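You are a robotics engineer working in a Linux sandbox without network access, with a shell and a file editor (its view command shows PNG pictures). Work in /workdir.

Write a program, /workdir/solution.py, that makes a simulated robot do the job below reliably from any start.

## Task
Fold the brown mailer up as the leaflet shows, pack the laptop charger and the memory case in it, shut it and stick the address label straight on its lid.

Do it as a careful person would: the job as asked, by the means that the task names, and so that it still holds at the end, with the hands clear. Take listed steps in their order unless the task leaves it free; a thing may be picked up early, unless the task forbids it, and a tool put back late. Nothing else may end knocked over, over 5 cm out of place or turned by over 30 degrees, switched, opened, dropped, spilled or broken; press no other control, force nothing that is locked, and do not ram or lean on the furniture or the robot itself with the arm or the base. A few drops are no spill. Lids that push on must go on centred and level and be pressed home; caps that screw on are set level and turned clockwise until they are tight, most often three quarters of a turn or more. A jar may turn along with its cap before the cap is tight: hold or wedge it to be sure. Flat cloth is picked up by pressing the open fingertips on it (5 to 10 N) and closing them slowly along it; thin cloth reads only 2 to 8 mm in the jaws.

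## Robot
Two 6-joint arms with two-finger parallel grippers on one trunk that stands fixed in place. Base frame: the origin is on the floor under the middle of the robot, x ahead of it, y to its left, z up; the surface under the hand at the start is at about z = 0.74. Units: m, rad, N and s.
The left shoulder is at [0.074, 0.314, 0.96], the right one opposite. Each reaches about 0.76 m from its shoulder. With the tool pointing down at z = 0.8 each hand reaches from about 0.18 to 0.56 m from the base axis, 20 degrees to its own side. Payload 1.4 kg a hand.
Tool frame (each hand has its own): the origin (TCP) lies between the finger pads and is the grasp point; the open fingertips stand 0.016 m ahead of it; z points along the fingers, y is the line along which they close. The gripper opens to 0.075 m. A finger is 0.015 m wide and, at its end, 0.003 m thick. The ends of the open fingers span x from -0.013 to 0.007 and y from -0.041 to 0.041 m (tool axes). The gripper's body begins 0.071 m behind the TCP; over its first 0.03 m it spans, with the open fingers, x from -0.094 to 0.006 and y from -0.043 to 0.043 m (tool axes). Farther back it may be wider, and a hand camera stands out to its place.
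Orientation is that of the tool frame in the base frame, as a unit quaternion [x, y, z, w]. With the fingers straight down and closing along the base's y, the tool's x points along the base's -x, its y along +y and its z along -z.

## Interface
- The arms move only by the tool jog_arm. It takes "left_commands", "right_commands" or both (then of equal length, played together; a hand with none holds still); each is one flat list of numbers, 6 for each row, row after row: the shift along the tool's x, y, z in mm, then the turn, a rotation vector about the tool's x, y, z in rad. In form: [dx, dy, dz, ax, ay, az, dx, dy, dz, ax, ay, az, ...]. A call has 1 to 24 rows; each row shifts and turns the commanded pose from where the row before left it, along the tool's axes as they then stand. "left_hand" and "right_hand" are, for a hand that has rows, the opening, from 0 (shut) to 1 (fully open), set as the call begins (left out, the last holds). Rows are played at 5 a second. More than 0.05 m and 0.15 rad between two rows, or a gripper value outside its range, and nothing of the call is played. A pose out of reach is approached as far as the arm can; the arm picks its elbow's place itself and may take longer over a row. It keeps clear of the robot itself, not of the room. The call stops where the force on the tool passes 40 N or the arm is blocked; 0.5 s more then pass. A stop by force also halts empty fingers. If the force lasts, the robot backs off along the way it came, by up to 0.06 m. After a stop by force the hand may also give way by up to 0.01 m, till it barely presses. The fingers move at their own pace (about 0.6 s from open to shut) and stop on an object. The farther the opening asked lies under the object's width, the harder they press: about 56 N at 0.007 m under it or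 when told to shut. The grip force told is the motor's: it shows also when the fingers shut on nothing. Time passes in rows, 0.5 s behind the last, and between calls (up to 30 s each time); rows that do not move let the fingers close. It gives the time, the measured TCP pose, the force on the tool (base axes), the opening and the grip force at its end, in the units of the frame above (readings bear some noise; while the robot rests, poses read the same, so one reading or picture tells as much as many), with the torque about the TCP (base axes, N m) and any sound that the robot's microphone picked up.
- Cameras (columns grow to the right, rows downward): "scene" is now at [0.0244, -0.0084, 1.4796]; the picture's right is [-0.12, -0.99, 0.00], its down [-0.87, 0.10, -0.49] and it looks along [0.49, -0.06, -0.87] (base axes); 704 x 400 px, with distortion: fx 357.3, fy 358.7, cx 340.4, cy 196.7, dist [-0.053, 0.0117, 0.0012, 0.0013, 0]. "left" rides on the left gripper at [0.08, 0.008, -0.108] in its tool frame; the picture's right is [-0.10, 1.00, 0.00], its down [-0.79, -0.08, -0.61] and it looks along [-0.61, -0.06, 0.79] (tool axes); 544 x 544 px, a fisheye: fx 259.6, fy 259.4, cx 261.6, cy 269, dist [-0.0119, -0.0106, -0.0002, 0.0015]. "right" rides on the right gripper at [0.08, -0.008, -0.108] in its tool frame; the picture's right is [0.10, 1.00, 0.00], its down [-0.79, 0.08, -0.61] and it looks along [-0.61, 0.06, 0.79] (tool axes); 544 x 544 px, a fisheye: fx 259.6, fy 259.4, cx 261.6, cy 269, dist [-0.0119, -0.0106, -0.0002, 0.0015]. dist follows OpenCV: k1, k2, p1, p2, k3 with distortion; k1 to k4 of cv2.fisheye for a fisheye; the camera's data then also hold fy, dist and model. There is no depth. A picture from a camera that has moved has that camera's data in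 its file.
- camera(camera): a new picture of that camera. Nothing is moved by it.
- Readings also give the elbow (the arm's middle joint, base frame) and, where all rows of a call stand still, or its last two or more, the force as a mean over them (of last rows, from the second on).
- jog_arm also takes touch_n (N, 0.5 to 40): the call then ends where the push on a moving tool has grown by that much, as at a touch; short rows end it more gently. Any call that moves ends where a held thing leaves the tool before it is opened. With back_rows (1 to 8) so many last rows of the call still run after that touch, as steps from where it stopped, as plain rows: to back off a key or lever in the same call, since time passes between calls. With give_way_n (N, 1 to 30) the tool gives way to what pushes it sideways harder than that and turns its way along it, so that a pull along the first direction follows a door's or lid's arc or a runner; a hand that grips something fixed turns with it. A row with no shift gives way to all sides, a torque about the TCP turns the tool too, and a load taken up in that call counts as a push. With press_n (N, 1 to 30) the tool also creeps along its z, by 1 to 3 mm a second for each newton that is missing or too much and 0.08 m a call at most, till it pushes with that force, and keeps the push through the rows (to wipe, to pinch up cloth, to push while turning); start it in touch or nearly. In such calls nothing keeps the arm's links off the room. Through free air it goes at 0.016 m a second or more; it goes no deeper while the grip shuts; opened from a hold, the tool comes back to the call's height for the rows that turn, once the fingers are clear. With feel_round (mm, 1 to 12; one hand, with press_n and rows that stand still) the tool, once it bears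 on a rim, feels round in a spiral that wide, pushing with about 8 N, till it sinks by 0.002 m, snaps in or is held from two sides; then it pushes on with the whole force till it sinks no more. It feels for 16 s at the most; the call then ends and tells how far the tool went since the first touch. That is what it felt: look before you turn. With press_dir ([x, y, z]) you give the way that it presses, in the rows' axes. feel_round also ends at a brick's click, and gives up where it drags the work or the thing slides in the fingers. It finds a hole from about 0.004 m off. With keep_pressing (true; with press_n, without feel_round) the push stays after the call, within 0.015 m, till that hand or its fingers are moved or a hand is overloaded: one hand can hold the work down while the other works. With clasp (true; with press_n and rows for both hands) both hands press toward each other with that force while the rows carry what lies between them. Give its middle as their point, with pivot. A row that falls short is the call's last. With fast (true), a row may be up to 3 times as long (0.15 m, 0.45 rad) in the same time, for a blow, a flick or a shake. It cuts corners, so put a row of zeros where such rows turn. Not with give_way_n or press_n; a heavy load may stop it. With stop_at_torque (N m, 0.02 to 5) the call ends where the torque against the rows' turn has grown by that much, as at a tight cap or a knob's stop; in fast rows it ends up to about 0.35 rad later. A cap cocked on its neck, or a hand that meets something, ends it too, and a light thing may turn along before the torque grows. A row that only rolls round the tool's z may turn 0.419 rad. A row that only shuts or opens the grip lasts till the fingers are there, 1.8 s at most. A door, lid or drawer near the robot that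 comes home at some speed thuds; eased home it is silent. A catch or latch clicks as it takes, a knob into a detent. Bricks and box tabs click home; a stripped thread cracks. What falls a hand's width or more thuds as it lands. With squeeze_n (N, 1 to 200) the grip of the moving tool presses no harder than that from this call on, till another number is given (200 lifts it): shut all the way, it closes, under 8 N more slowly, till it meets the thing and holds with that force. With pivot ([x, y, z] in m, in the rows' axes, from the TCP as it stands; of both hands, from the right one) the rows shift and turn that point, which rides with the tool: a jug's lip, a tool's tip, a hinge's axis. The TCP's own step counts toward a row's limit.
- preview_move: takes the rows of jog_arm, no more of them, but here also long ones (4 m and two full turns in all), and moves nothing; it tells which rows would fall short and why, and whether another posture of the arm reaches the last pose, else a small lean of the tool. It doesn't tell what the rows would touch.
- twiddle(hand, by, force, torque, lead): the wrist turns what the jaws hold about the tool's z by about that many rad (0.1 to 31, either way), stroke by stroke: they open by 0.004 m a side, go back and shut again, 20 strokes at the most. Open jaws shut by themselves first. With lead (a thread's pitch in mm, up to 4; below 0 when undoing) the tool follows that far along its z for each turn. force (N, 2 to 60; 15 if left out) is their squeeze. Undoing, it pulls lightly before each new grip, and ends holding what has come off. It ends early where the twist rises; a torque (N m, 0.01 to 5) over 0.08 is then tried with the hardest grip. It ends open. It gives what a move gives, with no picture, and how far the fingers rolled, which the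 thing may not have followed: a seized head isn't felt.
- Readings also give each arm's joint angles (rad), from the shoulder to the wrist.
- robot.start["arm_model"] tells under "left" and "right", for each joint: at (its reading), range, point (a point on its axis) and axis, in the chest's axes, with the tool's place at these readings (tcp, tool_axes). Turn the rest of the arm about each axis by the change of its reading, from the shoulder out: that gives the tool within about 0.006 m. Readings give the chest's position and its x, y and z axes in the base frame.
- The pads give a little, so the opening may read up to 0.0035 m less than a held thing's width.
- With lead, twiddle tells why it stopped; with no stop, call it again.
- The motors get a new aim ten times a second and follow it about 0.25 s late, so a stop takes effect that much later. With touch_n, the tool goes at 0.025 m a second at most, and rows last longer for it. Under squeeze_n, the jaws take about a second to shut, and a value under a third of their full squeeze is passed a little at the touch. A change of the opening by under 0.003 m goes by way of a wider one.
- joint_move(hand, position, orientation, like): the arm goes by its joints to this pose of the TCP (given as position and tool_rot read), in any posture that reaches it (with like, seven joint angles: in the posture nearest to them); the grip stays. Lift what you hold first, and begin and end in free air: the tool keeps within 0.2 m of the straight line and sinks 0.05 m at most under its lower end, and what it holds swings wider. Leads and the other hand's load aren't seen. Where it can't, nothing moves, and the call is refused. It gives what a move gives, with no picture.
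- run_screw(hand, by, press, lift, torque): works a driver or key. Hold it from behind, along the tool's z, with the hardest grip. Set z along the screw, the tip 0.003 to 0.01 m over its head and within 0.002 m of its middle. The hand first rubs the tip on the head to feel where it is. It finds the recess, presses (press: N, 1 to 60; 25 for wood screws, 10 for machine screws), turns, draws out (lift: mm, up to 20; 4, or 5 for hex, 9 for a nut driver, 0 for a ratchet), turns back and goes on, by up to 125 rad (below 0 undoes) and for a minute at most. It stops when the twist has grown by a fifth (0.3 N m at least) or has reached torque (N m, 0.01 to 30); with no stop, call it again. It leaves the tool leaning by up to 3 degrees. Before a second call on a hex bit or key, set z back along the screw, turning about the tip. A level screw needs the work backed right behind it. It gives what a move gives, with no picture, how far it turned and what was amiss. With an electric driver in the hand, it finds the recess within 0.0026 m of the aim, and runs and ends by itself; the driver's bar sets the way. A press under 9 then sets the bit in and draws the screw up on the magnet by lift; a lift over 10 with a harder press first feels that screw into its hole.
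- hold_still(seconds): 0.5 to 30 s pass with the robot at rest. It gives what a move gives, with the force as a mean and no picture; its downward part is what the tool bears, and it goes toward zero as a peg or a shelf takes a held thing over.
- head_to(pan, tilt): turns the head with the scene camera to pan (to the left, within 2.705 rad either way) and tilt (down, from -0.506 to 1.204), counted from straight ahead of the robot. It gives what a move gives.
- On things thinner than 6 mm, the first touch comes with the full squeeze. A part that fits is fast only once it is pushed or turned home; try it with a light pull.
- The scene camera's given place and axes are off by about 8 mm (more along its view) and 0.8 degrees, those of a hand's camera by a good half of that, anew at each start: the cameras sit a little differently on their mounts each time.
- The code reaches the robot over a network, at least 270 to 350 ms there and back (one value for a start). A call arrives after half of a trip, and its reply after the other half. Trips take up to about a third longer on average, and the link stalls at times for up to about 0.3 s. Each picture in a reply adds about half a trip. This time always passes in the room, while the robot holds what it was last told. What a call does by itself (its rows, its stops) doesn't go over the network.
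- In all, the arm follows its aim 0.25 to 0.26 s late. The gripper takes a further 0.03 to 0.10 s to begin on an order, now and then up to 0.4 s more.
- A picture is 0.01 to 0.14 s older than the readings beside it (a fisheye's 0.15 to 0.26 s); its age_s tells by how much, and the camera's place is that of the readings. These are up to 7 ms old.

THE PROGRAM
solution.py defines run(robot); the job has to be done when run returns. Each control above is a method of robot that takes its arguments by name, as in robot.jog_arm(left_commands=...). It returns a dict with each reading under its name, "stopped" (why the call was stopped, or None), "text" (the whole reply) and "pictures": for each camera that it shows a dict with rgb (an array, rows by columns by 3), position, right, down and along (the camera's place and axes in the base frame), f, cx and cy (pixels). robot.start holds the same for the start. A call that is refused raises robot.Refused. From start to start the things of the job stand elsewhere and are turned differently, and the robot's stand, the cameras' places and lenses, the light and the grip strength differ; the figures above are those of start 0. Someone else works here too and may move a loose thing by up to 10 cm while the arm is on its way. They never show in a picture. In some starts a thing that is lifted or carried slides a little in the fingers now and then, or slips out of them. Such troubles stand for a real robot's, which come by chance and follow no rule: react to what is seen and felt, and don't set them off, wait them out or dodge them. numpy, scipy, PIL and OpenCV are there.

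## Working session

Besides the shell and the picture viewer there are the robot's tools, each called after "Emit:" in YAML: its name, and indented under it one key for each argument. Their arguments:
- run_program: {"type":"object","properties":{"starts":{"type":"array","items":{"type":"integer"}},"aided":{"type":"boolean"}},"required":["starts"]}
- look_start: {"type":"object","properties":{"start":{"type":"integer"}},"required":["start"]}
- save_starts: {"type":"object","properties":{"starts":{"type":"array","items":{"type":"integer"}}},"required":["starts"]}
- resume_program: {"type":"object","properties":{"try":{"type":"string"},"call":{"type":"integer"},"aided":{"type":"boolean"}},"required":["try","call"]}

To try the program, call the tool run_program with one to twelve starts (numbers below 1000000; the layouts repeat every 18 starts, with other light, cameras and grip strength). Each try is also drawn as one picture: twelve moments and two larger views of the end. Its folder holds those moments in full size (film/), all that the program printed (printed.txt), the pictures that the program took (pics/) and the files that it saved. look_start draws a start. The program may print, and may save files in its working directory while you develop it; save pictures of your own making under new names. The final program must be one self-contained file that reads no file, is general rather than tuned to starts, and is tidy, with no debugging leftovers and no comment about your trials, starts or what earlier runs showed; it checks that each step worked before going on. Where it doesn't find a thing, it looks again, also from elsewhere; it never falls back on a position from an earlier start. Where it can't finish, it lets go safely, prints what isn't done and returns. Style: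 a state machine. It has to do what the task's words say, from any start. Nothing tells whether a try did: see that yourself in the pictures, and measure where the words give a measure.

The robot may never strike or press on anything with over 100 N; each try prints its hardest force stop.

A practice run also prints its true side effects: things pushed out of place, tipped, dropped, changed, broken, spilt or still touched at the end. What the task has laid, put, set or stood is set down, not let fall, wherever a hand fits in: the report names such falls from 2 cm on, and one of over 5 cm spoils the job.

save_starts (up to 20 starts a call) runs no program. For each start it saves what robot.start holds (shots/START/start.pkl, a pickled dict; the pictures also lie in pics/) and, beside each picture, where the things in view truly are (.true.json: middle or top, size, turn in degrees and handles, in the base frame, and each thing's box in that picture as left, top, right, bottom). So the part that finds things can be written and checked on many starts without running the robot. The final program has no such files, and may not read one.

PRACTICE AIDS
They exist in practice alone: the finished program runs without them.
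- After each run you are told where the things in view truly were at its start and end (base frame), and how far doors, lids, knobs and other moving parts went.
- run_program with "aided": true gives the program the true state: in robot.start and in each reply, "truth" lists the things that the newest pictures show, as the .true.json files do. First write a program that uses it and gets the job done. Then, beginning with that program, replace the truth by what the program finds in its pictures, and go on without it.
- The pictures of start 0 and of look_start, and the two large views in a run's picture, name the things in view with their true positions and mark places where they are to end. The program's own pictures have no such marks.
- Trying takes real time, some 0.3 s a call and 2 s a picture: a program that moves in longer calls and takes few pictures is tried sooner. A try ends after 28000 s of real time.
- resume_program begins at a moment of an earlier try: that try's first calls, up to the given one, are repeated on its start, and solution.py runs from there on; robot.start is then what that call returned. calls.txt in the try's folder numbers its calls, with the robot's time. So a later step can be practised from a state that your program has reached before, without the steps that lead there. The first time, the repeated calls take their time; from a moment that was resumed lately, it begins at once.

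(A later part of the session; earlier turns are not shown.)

View /workdir/tmp/a.png

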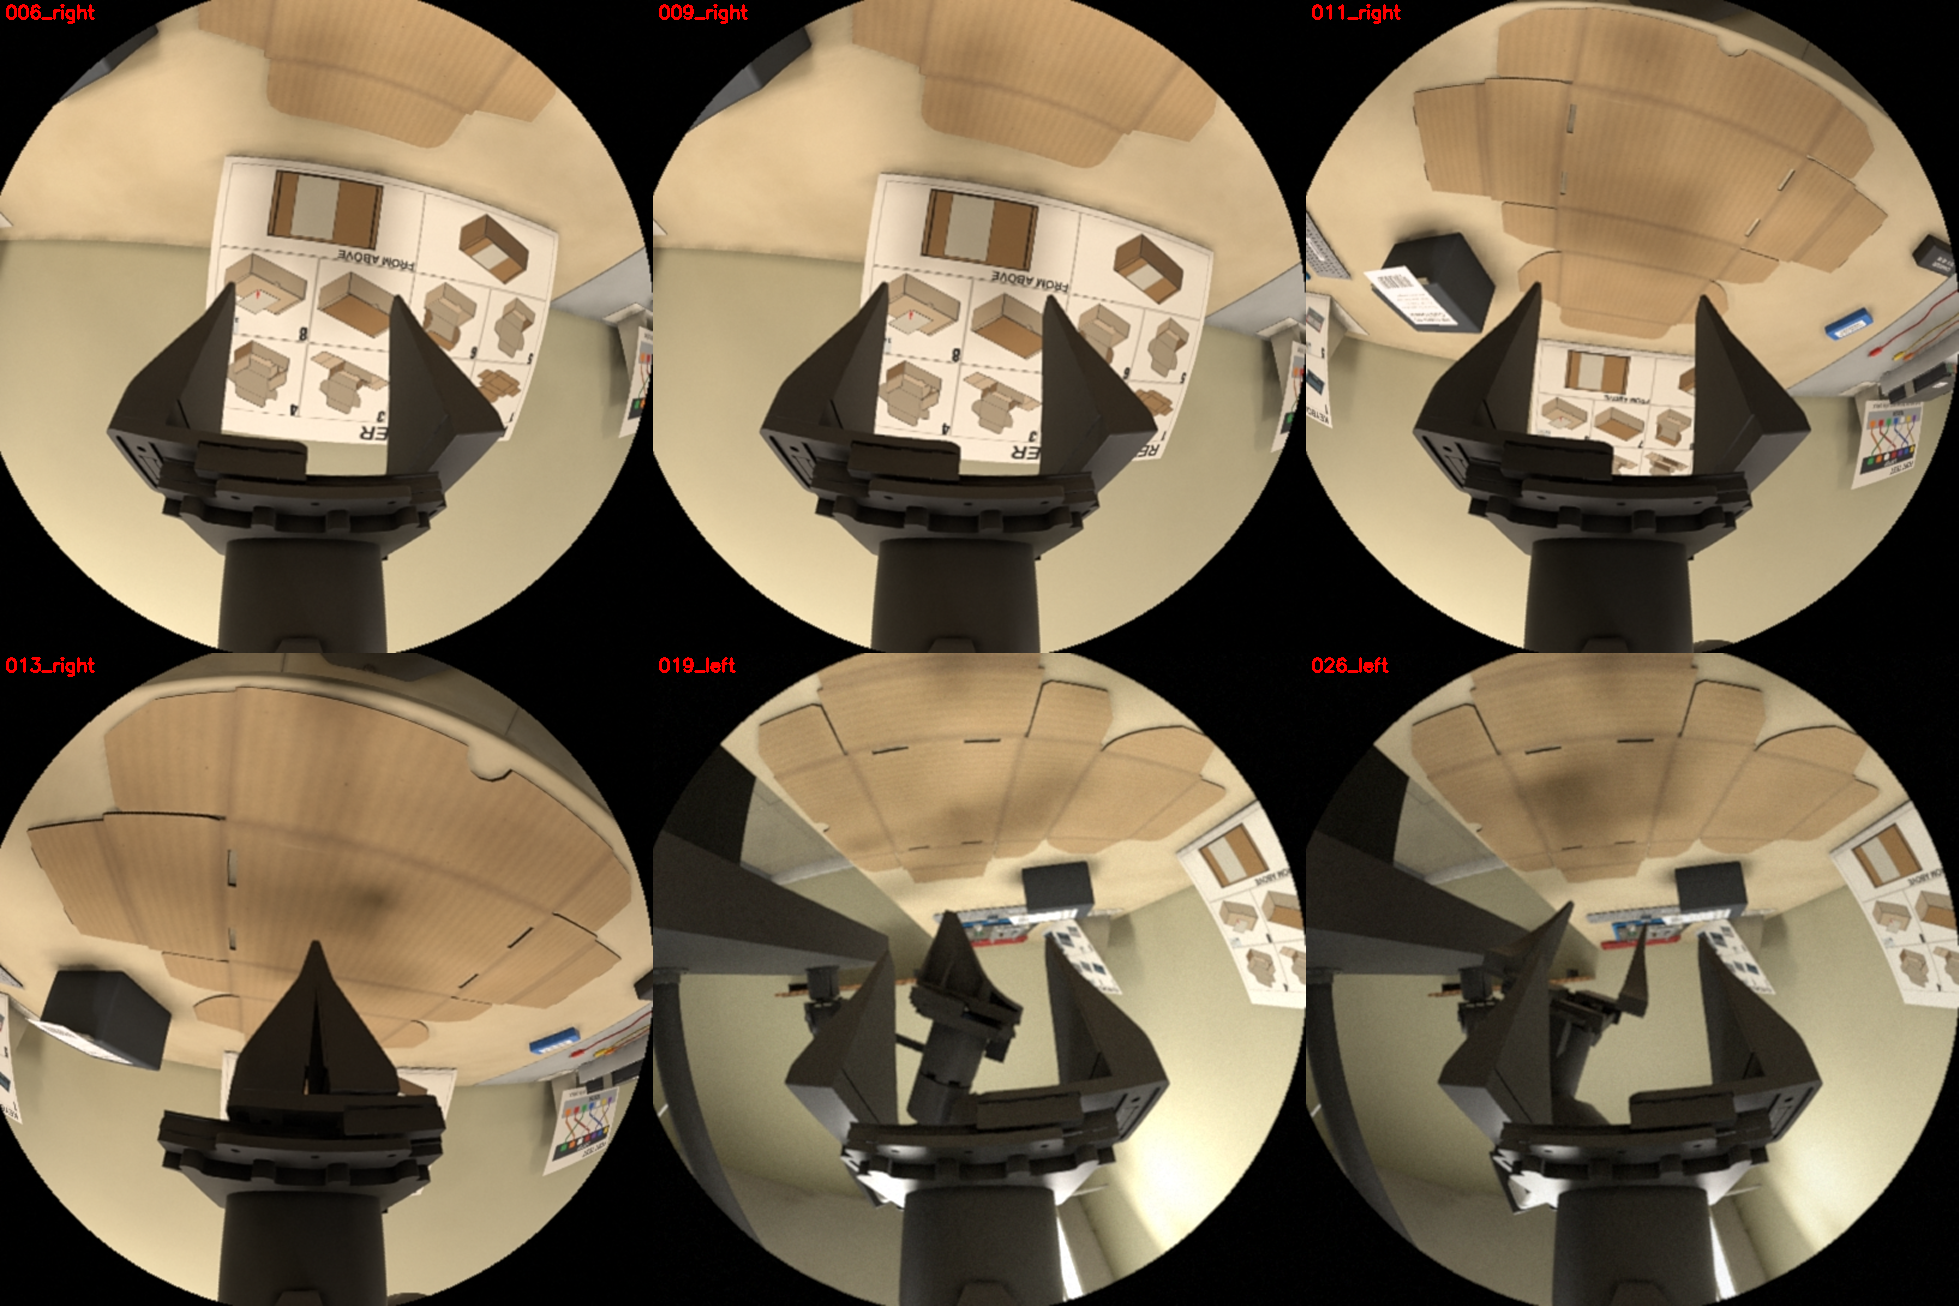

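```bash
cd /workdir; which gcc g++ cc clang; python3 --version; python3 - <<'E'
import pkgutil
print(sorted(m.name for m in pkgutil.iter_modules() if 'site-packages' in str(getattr(m.module_finder,'path','')) or 'dist-packages' in str(getattr(m.module_finder,'path',''))))
import pickle,numpy as np
from scipy.spatial.transform import Rotation as Rot
np.set_printoptions(precision=4,suppress=True)
for i in [0,1,5,16]:
  s=pickle.load(open(f'shots/{i}/start.pkl','rb'))
  for h in ['left','right']:
    m=s['arm_model'][h]
    # back to the zero configuration
    q=np.array(m['at']);q0=np.array([0,0,0,np.pi/2,0,np.pi/2,0])
    R=np.eye(3);t=np.zeros(3);pts=[];axs=[]
    for a,p,d in zip(m['axis'],m['point'],q0-q):
        a=np.array(a);p=np.array(p)
        pts.append(R@p+t);axs.append(R@a)
        if not a.any(): continue
        Q=Rot.from_rotvec(a/np.linalg.norm(a)*d).as_matrix()
        t=t+R@(p-Q@p);R=R@Q
    if i in(0,16):
        print(h,np.c_[pts,axs]); 
    print(R@m['tcp']+t,(R@np.array(m['tool_axes']).T).ravel())
    p=s['pictures'][h];T=Rot.from_quat(s[h+'_tool_rot'])
    print('cam',T.inv().apply(p['position']-s[h+'_position']),T.inv().apply(p['along']),T.inv().apply(p['right']),p['f'],p['cx'],p['cy'],p['dist'])
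  p=s['pictures']['scene'];print(p['position'],p['f'],p['cx'],p['cy'],p['dist'],s['head pan, tilt'])
E
```

```text
Python 3.13.15
['OpenGL', 'PIL', 'absl', 'etils', 'fsspec', 'glfw', 'importlib_resources', 'mujoco', 'numpy', 'scipy', 'typing_extensions', 'zipp']
left [[ 0.06    0.3    -0.0409  0.      0.     -1.    ]
 [ 0.08    0.3     0.      0.      1.      0.    ]
 [ 0.08    0.3     0.      0.      0.      0.    ]
 [ 0.08    0.3     0.264   0.      1.     -0.    ]
 [ 0.3251  0.2999  0.324   0.      1.     -0.    ]
 [ 0.399   0.2999  0.3634  0.0002 -0.0001  1.    ]
 [ 0.4344  0.2999  0.3239 -1.      0.0001  0.0002]]
[0.5653 0.3    0.2799] [-0.0002  0.0001  1.     -0.      1.     -0.0001 -1.     -0.     -0.0002]
cam [ 0.0804  0.0071 -0.1067] [-0.6087 -0.0585  0.7913] [-0.0966  0.9954 -0.0007] 259.6 261.6 269.0 [-0.0119 -0.0106 -0.0002  0.0015]
right [[ 0.06   -0.3    -0.0409  0.      0.      1.    ]
 [ 0.08   -0.3     0.     -0.0001  1.      0.    ]
 [ 0.08   -0.3     0.      0.      0.      0.    ]
 [ 0.0799 -0.3     0.264  -0.0001  1.      0.    ]
 [ 0.325  -0.3     0.324  -0.0001  1.      0.    ]
 [ 0.399  -0.3     0.3635  0.      0.     -1.    ]
 [ 0.4343 -0.3     0.324   1.      0.0001  0.0001]]
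[ 0.5653 -0.2999  0.28  ] [ 0.0001 -0.0001  1.      0.      1.      0.0001 -1.      0.      0.0001]
cam [ 0.0804 -0.008  -0.1072] [-0.6077  0.0606  0.7918] [ 0.0981  0.9952 -0.0009] 259.6 261.6 269.0 [-0.0119 -0.0106 -0.0002  0.0015]
[ 0.0244 -0.0084  1.4796] 357.3 340.4 196.7 [-0.053   0.0117  0.0012  0.0013  0.    ] [-0.119, 1.059]
[0.5653 0.3    0.2801] [ 0.0001 -0.      1.      0.      1.      0.     -1.      0.      0.0001]
cam [ 0.0802  0.0081 -0.1066] [-0.6096 -0.0604  0.7904] [-0.0969  0.9953  0.0012] 259.6 261.6 269.0 [-0.0119 -0.0106 -0.0002  0.0015]
[ 0.5653 -0.3001  0.28  ] [ 0.0001  0.0001  1.     -0.      1.     -0.0001 -1.     -0.      0.    ]
cam [ 0.0797 -0.0073 -0.1076] [-0.609   0.0581  0.791 ] [0.097  0.9952 0.0016] 259.6 261.6 269.0 [-0.0119 -0.0106 -0.0002  0.0015]
[ 0.026  -0.0018  1.4806] 326.0 340.4 196.7 [-0.053   0.0117  0.0012  0.0013  0.    ] [-0.024, 1.045]
[0.5653 0.3001 0.28  ] [ 0.0001 -0.0001  1.     -0.      1.      0.0001 -1.     -0.0001  0.0001]
cam [ 0.0793  0.0079 -0.107 ] [-0.61   -0.0616  0.7901] [-0.0974  0.9953  0.0023] 259.6 261.6 269.0 [-0.0119 -0.0106 -0.0002  0.0015]
[ 0.5653 -0.3     0.28  ] [ 0.0001 -0.      1.     -0.0001  1.      0.     -1.     -0.0001  0.0001]
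cam [ 0.0795 -0.0083 -0.1077] [-0.6092  0.0591  0.7907] [0.0972 0.9953 0.0004] 259.6 261.6 269.0 [-0.0119 -0.0106 -0.0002  0.0015]
[ 0.0299 -0.0086  1.4851] 286.6 340.4 196.7 [-0.053   0.0117  0.0012  0.0013  0.    ] [-0.113, 0.984]
left [[ 0.06    0.3    -0.0409  0.      0.     -1.    ]
 [ 0.08    0.3     0.     -0.0001  1.      0.    ]
 [ 0.08    0.3     0.      0.      0.      0.    ]
 [ 0.08    0.3     0.264  -0.0001  1.     -0.    ]
 [ 0.325   0.3     0.3241 -0.0001  1.     -0.    ]
 [ 0.399   0.3     0.3636 -0.0002 -0.      1.    ]
 [ 0.4343  0.3     0.3241 -1.     -0.0001 -0.0001]]
[0.5653 0.3    0.2802] [ 0.0001 -0.0001  1.      0.0001  1.      0.0001 -1.      0.      0.0001]
cam [ 0.08    0.0083 -0.1066] [-0.608  -0.0594  0.7917] [-0.0974  0.9952 -0.0001] 259.6 261.6 269.0 [-0.0119 -0.0106 -0.0002  0.0015]
right [[ 0.06   -0.3    -0.0409  0.      0.      1.    ]
 [ 0.08   -0.3     0.     -0.0001  1.      0.    ]
 [ 0.08   -0.3     0.      0.      0.      0.    ]
 [ 0.08   -0.3     0.264  -0.0001  1.     -0.    ]
 [ 0.325  -0.3     0.324  -0.0001  1.     -0.    ]
 [ 0.399  -0.3     0.3634  0.      0.     -1.    ]
 [ 0.4343 -0.3     0.324   1.     -0.      0.0001]]
[ 0.5653 -0.3     0.28  ] [ 0.      0.      1.      0.0001  1.     -0.     -1.      0.      0.0001]
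cam [ 0.0795 -0.0076 -0.1076] [-0.608   0.059   0.7917] [ 0.0961  0.9954 -0.0004] 259.6 261.6 269.0 [-0.0119 -0.0106 -0.0002  0.0015]
[0.0187 0.0183 1.4763] 301.9 340.4 196.7 [-0.053   0.0117  0.0012  0.0013  0.    ] [0.276, 1.107]which: no gcc in (/usr/local/sbin:/usr/local/bin:/usr/sbin:/usr/bin:/sbin:/bin)
which: no g++ in (/usr/local/sbin:/usr/local/bin:/usr/sbin:/usr/bin:/sbin:/bin)
which: no cc in (/usr/local/sbin:/usr/local/bin:/usr/sbin:/usr/bin:/sbin:/bin)
which: no clang in (/usr/local/sbin:/usr/local/bin:/usr/sbin:/usr/bin:/sbin:/bin)
```

```bash
cd /workdir; python3 -c "import mujoco; print(mujoco.__version__)"; mkdir -p dev; cat > dev/base.py <<'E'
import numpy as np
import cv2
from scipy.spatial.transform import Rotation as Rot

HANDS = ("left", "right")
TABLE = 0.74


def unit(v):
    v = np.asarray(v, float)
    return v / np.linalg.norm(v)


def rotvec(v):
    return cv2.Rodrigues(np.asarray(v, float))[0]


def logrot(R):
    return Rot.from_matrix(R).as_rotvec()


def rx(deg):
    return rotvec([np.radians(deg), 0, 0])


def ry(deg):
    return rotvec([0, np.radians(deg), 0])


def rz(deg):
    return rotvec([0, 0, np.radians(deg)])


def frame(p=(0, 0, 0), R=None):
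    T = np.eye(4)
    T[:3, 3] = p
    if R is not None:
        T[:3, :3] = R
    return T


def inv(T):
    return frame(-T[:3, :3].T @ T[:3, 3], T[:3, :3].T)


def apply(T, P):
    return np.asarray(P, float) @ T[:3, :3].T + T[:3, 3]


def twist(x):
    return frame(x[:3], rotvec(x[3:6]))


def hinge(point, axis, angle):
    R = rotvec(np.asarray(axis, float) * angle)
    return frame(point - R @ point, R)


def blend(A, B, s):
    turn = logrot(A[:3, :3].T @ B[:3, :3])
    return frame(A[:3, 3] + s * (B[:3, 3] - A[:3, 3]), A[:3, :3] @ rotvec(turn * s))


DOWN = np.diag([-1.0, 1.0, -1.0])


def tool_pose(reply, hand):
    return frame(reply[hand + "_position"], Rot.from_quat(reply[hand + "_tool_rot"]).as_matrix())


class Picture:
    """A picture with its lens model and the camera's pose as the robot gives it."""

    def __init__(self, data):
        self.rgb = np.asarray(data["rgb"])
        self.fisheye = data.get("model") == "fisheye"
        self.f = np.array([data["f"], data.get("fy", data["f"])], float)
        self.c = np.array([data["cx"], data["cy"]], float)
        self.dist = np.asarray(data.get("dist", np.zeros(5)), float)
        axes = np.array([data["right"], data["down"], data["along"]], float).T
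        self.pose = frame(data["position"], Rot.from_matrix(axes).as_matrix())

    def pixels(self, P):
        """Pixels of points given in the camera's frame."""
        x, y, z = P[..., 0], P[..., 1], P[..., 2]
        k = self.dist
        if self.fisheye:
            r = np.hypot(x, y) + 1e-12
            t = np.arctan2(r, z)
            t2 = np.minimum(t * t, 2.0)
            s = t * (1 + t2 * (k[0] + t2 * (k[1] + t2 * (k[2] + t2 * k[3])))) / r
            return np.stack([x * s, y * s], -1) * self.f + self.c
        z = np.maximum(z, 1e-3)
        x, y = x / z, y / z
        r2 = np.minimum(x * x + y * y, 3.0)
        s = 1 + r2 * (k[0] + r2 * (k[1] + r2 * k[4]))
        u = x * s + 2 * k[2] * x * y + k[3] * (r2 + 2 * x * x)
        v = y * s + k[2] * (r2 + 2 * y * y) + 2 * k[3] * x * y
        return np.stack([u, v], -1) * self.f + self.c

    def project(self, P, pose=None):
        return self.pixels(apply(inv(self.pose if pose is None else pose), P))

    def rays(self, uv):
        """Unit rays, in the camera's frame, through the pixels."""
        uv = np.asarray(uv, float).reshape(-1, 1, 2)
        K = np.array([[self.f[0], 0, self.c[0]], [0, self.f[1], self.c[1]], [0, 0, 1]])
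        if self.fisheye:
            xy = cv2.fisheye.undistortPoints(uv, K, self.dist[:4])
        else:
            xy = cv2.undistortPoints(uv, K, self.dist)
        d = np.c_[xy.reshape(-1, 2), np.ones(len(uv))]
        return d / np.linalg.norm(d, axis=1, keepdims=True)

    def on_level(self, uv, z, pose=None):
        pose = self.pose if pose is None else pose
        d = self.rays(uv) @ pose[:3, :3].T
        return pose[:3, 3] + d * ((z - pose[2, 3]) / d[:, 2])[:, None]

    def inside(self, uv, margin=4):
        h, w = self.rgb.shape[:2]
        ok = (uv[..., 0] > margin) & (uv[..., 0] < w - margin) & (uv[..., 1] > margin) & (uv[..., 1] < h - margin)
        if self.fisheye:
            ok &= np.linalg.norm(uv - self.c, axis=-1) < 272 - margin
        return ok

    def top_view(self, plane, xs, ys, pose=None):
        """The picture redrawn on a plane: rows follow ys, columns xs. Also gives where it is valid."""
        X, Y = np.meshgrid(xs, ys)
        uv = self.project(apply(plane, np.stack([X, Y, 0 * X], -1)), pose).astype(np.float32)
        return cv2.remap(self.rgb, uv[..., 0], uv[..., 1], cv2.INTER_LINEAR), self.inside(uv)


class Chain:
    """Kinematics of one arm, from the robot's own arm model."""

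    def __init__(self, start, hand):
        model = start["arm_model"][hand]
        chest = frame(start["chest position"], np.array(start["chest axes"], float).T)
        self.used = [i for i, a in enumerate(model["axis"]) if np.any(a)]
        self.at = np.array(model["at"])[self.used]
        self.range = np.array(model["range"])[self.used]
        self.points = apply(chest, np.array(model["point"])[self.used])
        self.axes = np.array([chest[:3, :3] @ unit(model["axis"][i]) for i in self.used])
        self.tool = chest @ frame(model["tcp"], Rot.from_matrix(np.array(model["tool_axes"]).T).as_matrix())

    def forward(self, q):
        """The tool's pose, and each joint's point and axis."""
        T = np.eye(4)
        points, axes = [], []
        for p, a, d in zip(self.points, self.axes, q - self.at):
            points.append(apply(T, p))
            axes.append(T[:3, :3] @ a)
            T = T @ hinge(p, a, d)
        return T @ self.tool, np.array(points), np.array(axes)

    def inverse(self, goal, q):
        """Joint angles near q for the pose, and how far (m) the pose is missed."""
        q = np.array(q, float)
        for _ in range(60):
            T, points, axes = self.forward(q)
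            e = np.r_[goal[:3, 3] - T[:3, 3], 0.2 * logrot(goal[:3, :3] @ T[:3, :3].T)]
            if e @ e < 1e-10:
                break
            J = np.c_[np.cross(axes, T[:3, 3] - points), 0.2 * axes].T
            dq = np.linalg.solve(J.T @ J + 1e-5 * np.eye(6), J.T @ e)
            q = np.clip(q + dq / max(1, np.abs(dq).max() / 0.3), self.range[:, 0], self.range[:, 1])
        return q, float(np.linalg.norm(e))
E
cat > dev/exp1.py <<'E'

import pickle
def run(robot):
    S = robot.start
    C = {h: tool_pose(S, h) for h in HANDS}
    log = []
    last = {'r': S}
    def go(h, T, step=0.045, ang=0.14, tag='', **k):
        A = C[h]
        rv = logrot(A[:3,:3].T @ T[:3,:3])
        n = int(max(1, np.ceil(np.linalg.norm(T[:3,3]-A[:3,3])/step), np.ceil(np.linalg.norm(rv)/ang)))
        rows = []
        P = A
        for i in range(1, n+1):
            Q = blend(A, T, i/n); d = inv(P) @ Q
            rows += [float(x) for x in np.r_[d[:3,3]*1000, logrot(d[:3,:3])]]
            P = Q
        for i in range(0, len(rows), 144):
            r = robot.jog_arm(**{h+'_commands': rows[i:i+144]}, **k)
        C[h] = T
        M = tool_pose(r, h)
        extra = [l for l in r['text'].split('\n') if not l.startswith(('left_','right_','chest','head','t:'))]
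        print(tag, h, 't', r['t'], 'cmd', np.round(T[:3,3],4), 'err', np.round((M[:3,3]-T[:3,3])*1000,1), np.round(np.degrees(logrot(M[:3,:3]@T[:3,:3].T)),1), r['stopped'], r[h+'_ft_force'], extra)
        last['r'] = r
        return r
    def shot(c):
        r = robot.hold_still(seconds=0.5)
        p = robot.camera(camera=c)
        log.append(dict(cam=c, pic=p['pictures'][c], r={k:v for k,v in r.items() if k!='pictures'}, truth=p.get('truth')))
    go('left', frame([0.3,0.45,1.0], DOWN))
    go('right', frame([0.3,-0.45,1.0], DOWN))
    robot.head_to(pan=0, tilt=1.0)
    shot('scene')
    for h, s in (('right', -1), ('left', 1)):
        for p, yaw, pitch, roll in [((0.36,0.0,0.90),0,20,0), ((0.36,0.0,0.80),0,0,0), ((0.30,0.1,0.80),-60,0,0), ((0.40,0.05,0.80),-90,-30,0),
                              ((0.45,0.0,0.82),-130,0,0), ((0.45,-0.1,0.82),-60,0,0), ((0.28,-0.05,0.80),0,-30,0), ((0.3,0.0,0.82),50,0,0),
                              ((0.40,0.1,0.85),0,0,35), ((0.38,0.0,0.95),-45,25,0)]:
            T = frame([p[0], s*p[1], p[2]], rz(s*yaw) @ ry(pitch) @ rx(-s*roll) @ DOWN)
            ch = Chain(S, h)
            q, e = ch.inverse(T, np.array(last['r'][h+'_joint angles'])[ch.used])
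            if e > 1e-3:
                print('skip', p, yaw, q, e); continue
            go(h, T)
            shot(h)
            if yaw in (-90, 50): shot('scene')
        go(h, frame([0.3,s*0.45,1.0], DOWN))
    pickle.dump(dict(start=S, log=log), open('calib.pkl','wb'))
    # how commands carry over in contact
    h = 'right'
    go(h, frame([0.33,-0.03,0.80], DOWN), right_hand=0)
    for i in range(3): go(h, frame([0.33,-0.03,0.80], DOWN), tag='zero')
    for z in (0.78,0.77,0.765,0.76,0.755,0.75,0.745,0.74,0.74,0.74,0.735,0.735,0.73,0.73,0.74,0.75,0.76,0.77,0.80):
        go(h, frame([0.33,-0.03,z], DOWN), tag='z')
    r = go(h, frame([0.33,-0.03,0.74], DOWN), touch_n=5, tag='touch')
    C[h] = tool_pose(r,h)
    go(h, frame([0.33,-0.03,0.80], DOWN), tag='up')
E
cat dev/base.py dev/exp1.py > solution.py
```

```text
3.10.0
```

Emit:
run_program:
  starts: [16,6]
  aided: true

```text
start 16: the program ran to its end; ended at 111 s after 82 calls; force stops 0; side effects: none; picture: runs/004_start16/film.png
truly, at the start (base frame, m): brown mailer middle [0.334, -0.023, 0.741], turned -93.0 degrees; laptop charger middle [0.292, 0.352, 0.751], turned -82.0 degrees; brown mailer inside top [0.338, -0.023, 0.743], turned -93.0 degrees; memory case middle [0.493, 0.331, 0.748], turned -21.0 degrees; address label middle [0.476, -0.287, 0.815], turned -76.0 degrees; new keyboard middle [0.41, -0.565, 0.751], turned 0.0 degrees; retaining cap middle [0.431, -0.696, 0.767], turned -90.0 degrees; brown mailer left inner wall middle [0.345, 0.176, 0.741], turned to 0.0 degrees (shut 90.0, open 0.0); brown mailer left front ear middle [0.249, 0.104, 0.741], turned to -0.0 degrees (shut 90.0, open 0.0); brown mailer left wall top middle [0.343, 0.142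, 0.741], turned to 0.0 degrees (shut 90.0, open 0.0); brown mailer left outer wall middle [0.341, 0.107, 0.741], turned to 0.0 degrees (shut 90.0, open 0.0); label feeder middle [0.501, -0.281, 0.777], turned -76.0 degrees; steel bracket middle [0.475, -0.707, 0.765], turned -90.0 degrees; retaining cap middle [0.519, -0.696, 0.767], turned -90.0 degrees; brown mailer right inner wall middle [0.323, -0.222, 0.741], turned to 0.0 degrees (shut 90.0, open 0.0); brown mailer left back ear middle [0.432, 0.094, 0.741], turned to 0.0 degrees (shut 90.0, open 0.0)
truly, at the end (base frame, m): brown mailer middle [0.334, -0.023, 0.741], turned -93.0 degrees; laptop charger middle [0.292, 0.352, 0.751], turned -82.0 degrees; brown mailer inside top [0.338, -0.023, 0.743], turned -93.0 degrees; memory case middle [0.493, 0.331, 0.748], turned -21.0 degrees; address label middle [0.476, -0.287, 0.815], turned -76.0 degrees; brown mailer front wall middle [0.241, -0.018, 0.741], turned to 0.0 degrees (shut 90.0, open 0.0); brown mailer back wall middle [0.427, -0.028, 0.741], turned to -0.0 degrees (shut 90.0, open 0.0); brown mailer right outer wall middle [0.327, -0.153, 0.741], turned to 0.0 degrees (shut 90.0, open 0.0); brown mailer left outer wall middle [0.341, 0.107, 0.741], turned to 0.0 degrees (shut 90.0, open 0.0); brown mailer right front ear middle [0.236, -0.14, 0.741], turned to -0.0 degrees (shut 90.0, open 0.0); brown mailer right back ear middle [0.419, -0.15, 0.741], turned to 0.0 degrees (shut 90.0, open 0.0); brown mailer left front ear middle [0.249, 0.104, 0.741], turned to -0.0 degrees (shut 90.0, open 0.0); brown mailer left back ear middle [0.432, 0.094, 0.741], turned to 0.0 degrees (shut 90.0, open 0.0); brown mailer right wall top middle [0.325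, -0.187, 0.741], turned to 0.0 degrees (shut 90.0, open 0.0); brown mailer left wall top middle [0.343, 0.142, 0.741], turned to 0.0 degrees (shut 90.0, open 0.0); brown mailer lid middle [0.518, -0.033, 0.741], turned to -0.0 degrees (shut 90.0, open 0.0)
truly, parts that move: brown mailer left inner wall turns from 90 (shut) to 0 (open) degrees: 0 at the start, 0 to 0 on the way, 0 at the end; brown mailer left front ear turns from 90 (shut) to 0 (open) degrees: -0 at the start, -0 to -0 on the way, -0 at the end; brown mailer left wall top turns from 90 (shut) to 0 (open) degrees: 0 at the start, 0 to 0 on the way, 0 at the end; brown mailer left outer wall turns from 90 (shut) to 0 (open) degrees: 0 at the start, 0 to 0 on the way, 0 at the end; brown mailer right inner wall turns from 90 (shut) to 0 (open) degrees: 0 at the start, 0 to 0 on the way, 0 at the end; brown mailer left back ear turns from 90 (shut) to 0 (open) degrees: 0 at the start, 0 to 0 on the way, 0 at the end; brown mailer right wall top turns from 90 (shut) to 0 (open) degrees: 0 at the start, 0 to 0 on the way, 0 at the end; brown mailer back wall turns from 90 (shut) to 0 (open) degrees: -0 at the start, -0 to -0 on the way, -0 at the end
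6 13.5] None [0.2, 0.3, 0.0] ["right joints allow a turn about the tool's z of: [1.396, -2.618]"]
z right t 98.5 cmd [ 0.33 -0.03  0.74] err [ 42.8 126.4  65.9] [11.9  3.6 13.5] None [0.8, 0.2, 0.1] ["right joints allow a turn about the tool's z of: [1.396, -2.618]"]
z right t 99.5 cmd [ 0.33  -0.03   0.735] err [ 44.1 129.1  69. ] [12.1  3.2 13.6] None [-5.1, -6.2, -0.1] ["right joints allow a turn about the tool's z of: [1.396, -2.618]"]
z right t 100.6 cmd [ 0.33  -0.03   0.735] err [ 44.1 129.2  69.3] [12.1  3.2 13.6] None [-0.9, -1.7, -0.6] ["right joints allow a turn about the tool's z of: [1.396, -2.618]"]
z right t 101.6 cmd [ 0.33 -0.03  0.73] err [ 44.5 129.6  68.7] [12.1  3.2 13.6] None [-5.4, -6.1, 0.2] ["right joints allow a turn about the tool's z of: [1.396, -2.618]"]
z right t 102.7 cmd [ 0.33 -0.03  0.73] err [ 44.6 129.7  69. ] [12.1  3.2 13.6] None [-2.1, -1.3, -0.1] ["right joints allow a turn about the tool's z of: [1.396, -2.618]"]
z right t 103.7 cmd [ 0.33 -0.03  0.74] err [ 41.5 126.9  60.4] [11.5  4.  13.5] None [-5.3, -5.6, -0.4] ["right joints allow a turn about the tool's z of: [1.396, -2.618]"]
z right t 104.7 cmd [ 0.33 -0.03  0.75] err [ 42.7 125.8  61.4] [11.6  3.8 13.5] None [-0.1, -1.0, -0.6] ["right joints allow a turn about the tool's z of: [1.396, -2.618]"]
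z right t 105.7 cmd [ 0.33 -0.03  0.76] err [ 43.  124.6  61.2] [11.6  3.8 13.5] None [-0.6, -0.3, -0.4] ["right joints allow a turn about the tool's z of: [1.396, -2.618]"]
z right t 106.7 cmd [ 0.33 -0.03  0.77] err [ 43.7 123.3  62.7] [11.6  3.8 13.5] None [5.6, 6.3, -1.8] ["right joints allow a turn about the tool's z of: [1.396, -0.349]"]
z right t 107.8 cmd [ 0.33 -0.03  0.8 ] err [ 45.4 118.4  64.4] [11.9  3.5 13.5] None [-2.3, -2.4, -0.2] ["right joints allow a turn about the tool's z of: [1.396, 0.0]"]
touch right t 109.0 cmd [ 0.33 -0.03  0.74] err [ 44.9 118.7 124.1] [11.9  3.6 13.6] stopped in row 1 (right hand): the force on the tool changed by as much as was asked; the commanded pose now lies on the row's line, as far along as the tool got [-0.7, -0.7, -0.4] ["right joints allow a turn about the tool's z of: [1.396, 0.0]", "stopped in row 1 (right hand): the force on the tool changed by as much as was asked; the commanded pose now lies on the row's line, as far along as the tool got"]
up right t 110.6 cmd [ 0.33 -0.03  0.8 ] err [ 3.2  0.7 -1.2] [-0.1 -0.2  0.1] None [4.5, 5.0, -2.2] ["right joints allow a turn about the tool's z of: [1.222, -2.793]"]

start 6: the program ran to its end; ended at 109 s after 82 calls; force stops 0; side effects: none; picture: runs/004_start6/film.png
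truly, at the start (base frame, m): brown mailer middle [0.33, 0.011, 0.741], turned -59.0 degrees; laptop charger middle [0.321, 0.405, 0.751], turned -98.0 degrees; brown mailer inside top [0.333, 0.013, 0.743], turned -59.0 degrees; memory case middle [0.512, 0.415, 0.748], turned -2.0 degrees; address label middle [0.458, -0.285, 0.815], turned -122.0 degrees; brown mailer right front ear middle [0.314, -0.142, 0.741], turned to -0.0 degrees (shut 90.0, open 0.0); brown mailer right outer wall middle [0.397, -0.101, 0.741], turned to 0.0 degrees (shut 90.0, open 0.0); brown mailer front wall middle [0.25, -0.037, 0.741], turned to 0.0 degrees (shut 90.0, open 0.0); brown mailer right wall top middle [0.415, -0.131, 0.741], turned to 0.0 degrees (shut 90.0, open 0.0); brown mailer left inner wall middle [0.227, 0.181, 0.741], turned to 0.0 degrees (shut 90.0, open 0.0); brown mailer left back ear middle [0.345, 0.163, 0.741], turned to 0.0 degrees (shut 90.0, open 0.0); brown mailer left wall top middle [0.245, 0.152, 0.741], turned to 0.0 degrees (shut 90.0, open 0.0); brown mailer right inner wall middle [0.433, -0.16, 0.741], turned to 0.0 degrees (shut 90.0, open 0.0); brown mailer left outer wall middle [0.263, 0.122, 0.741], turned to 0.0 degrees (shut 90.0, open 0.0); brown mailer left lid wing middle [0.432, 0.201, 0.741], turned to 0.0 degrees (shut 90.0, open 0.0); brown mailer right back ear middle [0.472, -0.047, 0.741], turned to 0.0 degrees (shut 90.0, open 0.0)
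truly, at the end (base frame, m): brown mailer middle [0.33, 0.011, 0.741], turned -59.0 degrees; laptop charger middle [0.321, 0.405, 0.751], turned -98.0 degrees; brown mailer inside top [0.333, 0.013, 0.743], turned -59.0 degrees; memory case middle [0.512, 0.415, 0.748], turned -2.0 degrees; address label middle [0.458, -0.285, 0.815], turned -122.0 degrees; brown mailer front wall middle [0.25, -0.037, 0.741], turned to 0.0 degrees (shut 90.0, open 0.0); brown mailer right outer wall middle [0.397, -0.101, 0.741], turned to 0.0 degrees (shut 90.0, open 0.0); brown mailer right front ear middle [0.314, -0.142, 0.741], turned to -0.0 degrees (shut 90.0, open 0.0); brown mailer back wall middle [0.41, 0.059, 0.741], turned to -0.0 degrees (shut 90.0, open 0.0); brown mailer right wall top middle [0.415, -0.131, 0.741], turned to 0.0 degrees (shut 90.0, open 0.0); brown mailer right back ear middle [0.472, -0.047, 0.741], turned to 0.0 degrees (shut 90.0, open 0.0); brown mailer right inner wall middle [0.433, -0.16, 0.741], turned to 0.0 degrees (shut 90.0, open 0.0); brown mailer left outer wall middle [0.263, 0.122, 0.741], turned to 0.0 degrees (shut 90.0, open 0.0); brown mailer left front ear middle [0.188, 0.068, 0.741], turned to -0.0 degrees (shut 90.0, open 0.0); brown mailer left back ear middle [0.345, 0.163, 0.741], turned to 0.0 degrees (shut 90.0, open 0.0); brown mailer left wall top middle [0.245, 0.152, 0.741], turned to 0.0 degrees (shut 90.0, open 0.0)
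truly, parts that move: brown mailer right front ear turns from 90 (shut) to 0 (open) degrees: -0 at the start, -0 to -0 on the way, -0 at the end; brown mailer right outer wall turns from 90 (shut) to 0 (open) degrees: 0 at the start, 0 to 0 on the way, 0 at the end; brown mailer front wall turns from 90 (shut) to 0 (open) degrees: 0 at the start, 0 to 0 on the way, 0 at the end; brown mailer right wall top turns from 90 (shut) to 0 (open) degrees: 0 at the start, 0 to 0 on the way, 0 at the end; brown mailer left inner wall turns from 90 (shut) to 0 (open) degrees: 0 at the start, 0 to 0 on the way, 0 at the end; brown mailer left back ear turns from 90 (shut) to 0 (open) degrees: 0 at the start, 0 to 0 on the way, 0 at the end; brown mailer left wall top turns from 90 (shut) to 0 (open) degrees: 0 at the start, 0 to 0 on the way, 0 at the end; brown mailer right inner wall turns from 90 (shut) to 0 (open) degrees: 0 at the start, 0 to 0 on the way, 0 at the end
13.6  3.6 13.8] None [0.5, -0.7, 0.1] ["right joints allow a turn about the tool's z of: [1.396, -2.618]"]
z right t 96.9 cmd [ 0.33 -0.03  0.74] err [ 51.2 121.   77.5] [13.6  3.6 13.8] None [0.4, -0.5, 0.6] ["right joints allow a turn about the tool's z of: [1.396, -2.618]"]
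z right t 97.9 cmd [ 0.33  -0.03   0.735] err [ 50.8 122.1  76.8] [13.6  3.7 13.8] None [6.6, 5.1, -0.3] ["right joints allow a turn about the tool's z of: [1.396, -2.618]"]
z right t 98.9 cmd [ 0.33  -0.03   0.735] err [ 50.6 122.   76.4] [13.6  3.8 13.8] None [0.9, -0.4, -0.4] ["right joints allow a turn about the tool's z of: [1.396, -2.618]"]
z right t 99.9 cmd [ 0.33 -0.03  0.73] err [ 49.9 123.7  77.6] [13.7  3.6 13.8] None [6.1, 5.6, -0.2] ["right joints allow a turn about the tool's z of: [1.396, -2.618]"]
z right t 101.0 cmd [ 0.33 -0.03  0.73] err [ 49.9 123.3  77.2] [13.6  3.7 13.8] None [1.6, 0.4, 0.4] ["right joints allow a turn about the tool's z of: [1.396, -2.618]"]
z right t 102.0 cmd [ 0.33 -0.03  0.74] err [ 49.5 119.8  71.4] [13.2  4.1 13.6] None [6.0, 5.7, -1.7] ["right joints allow a turn about the tool's z of: [1.396, -2.618]"]
z right t 103.0 cmd [ 0.33 -0.03  0.75] err [ 49.2 118.6  70. ] [13.1  4.3 13.6] None [-1.7, -2.2, -1.1] ["right joints allow a turn about the tool's z of: [1.396, -2.618]"]
z right t 104.1 cmd [ 0.33 -0.03  0.76] err [ 49.3 117.1  69.8] [13.1  4.4 13.7] None [-7.8, -6.6, -0.9] ["right joints allow a turn about the tool's z of: [1.571, -2.618]"]
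z right t 105.2 cmd [ 0.33 -0.03  0.77] err [ 50.9 114.6  71.6] [13.2  4.1 13.7] None [4.8, 4.7, -0.2] ["right joints allow a turn about the tool's z of: [1.571, -2.618]"]
z right t 106.3 cmd [ 0.33 -0.03  0.8 ] err [ 54.8 107.9  74.6] [13.5  3.7 13.8] None [-5.1, -5.1, -0.1] ["right joints allow a turn about the tool's z of: [1.571, -0.175]"]
touch right t 107.5 cmd [ 0.33 -0.03  0.74] err [ 54.  107.5 131.4] [13.4  3.9 13.7] stopped in row 1 (right hand): the force on the tool changed by as much as was asked; the commanded pose now lies on the row's line, as far along as the tool got [0.9, 1.9, 0.2] ["right joints allow a turn about the tool's z of: [1.571, -0.175]", "stopped in row 1 (right hand): the force on the tool changed by as much as was asked; the commanded pose now lies on the row's line, as far along as the tool got"]
up right t 109.1 cmd [ 0.33 -0.03  0.8 ] err [1.8 2.2 0.1] [-0.1 -0.1  0.3] None [-1.9, -0.8, 0.1] ["right joints allow a turn about the tool's z of: [1.222, -2.793]"]
```

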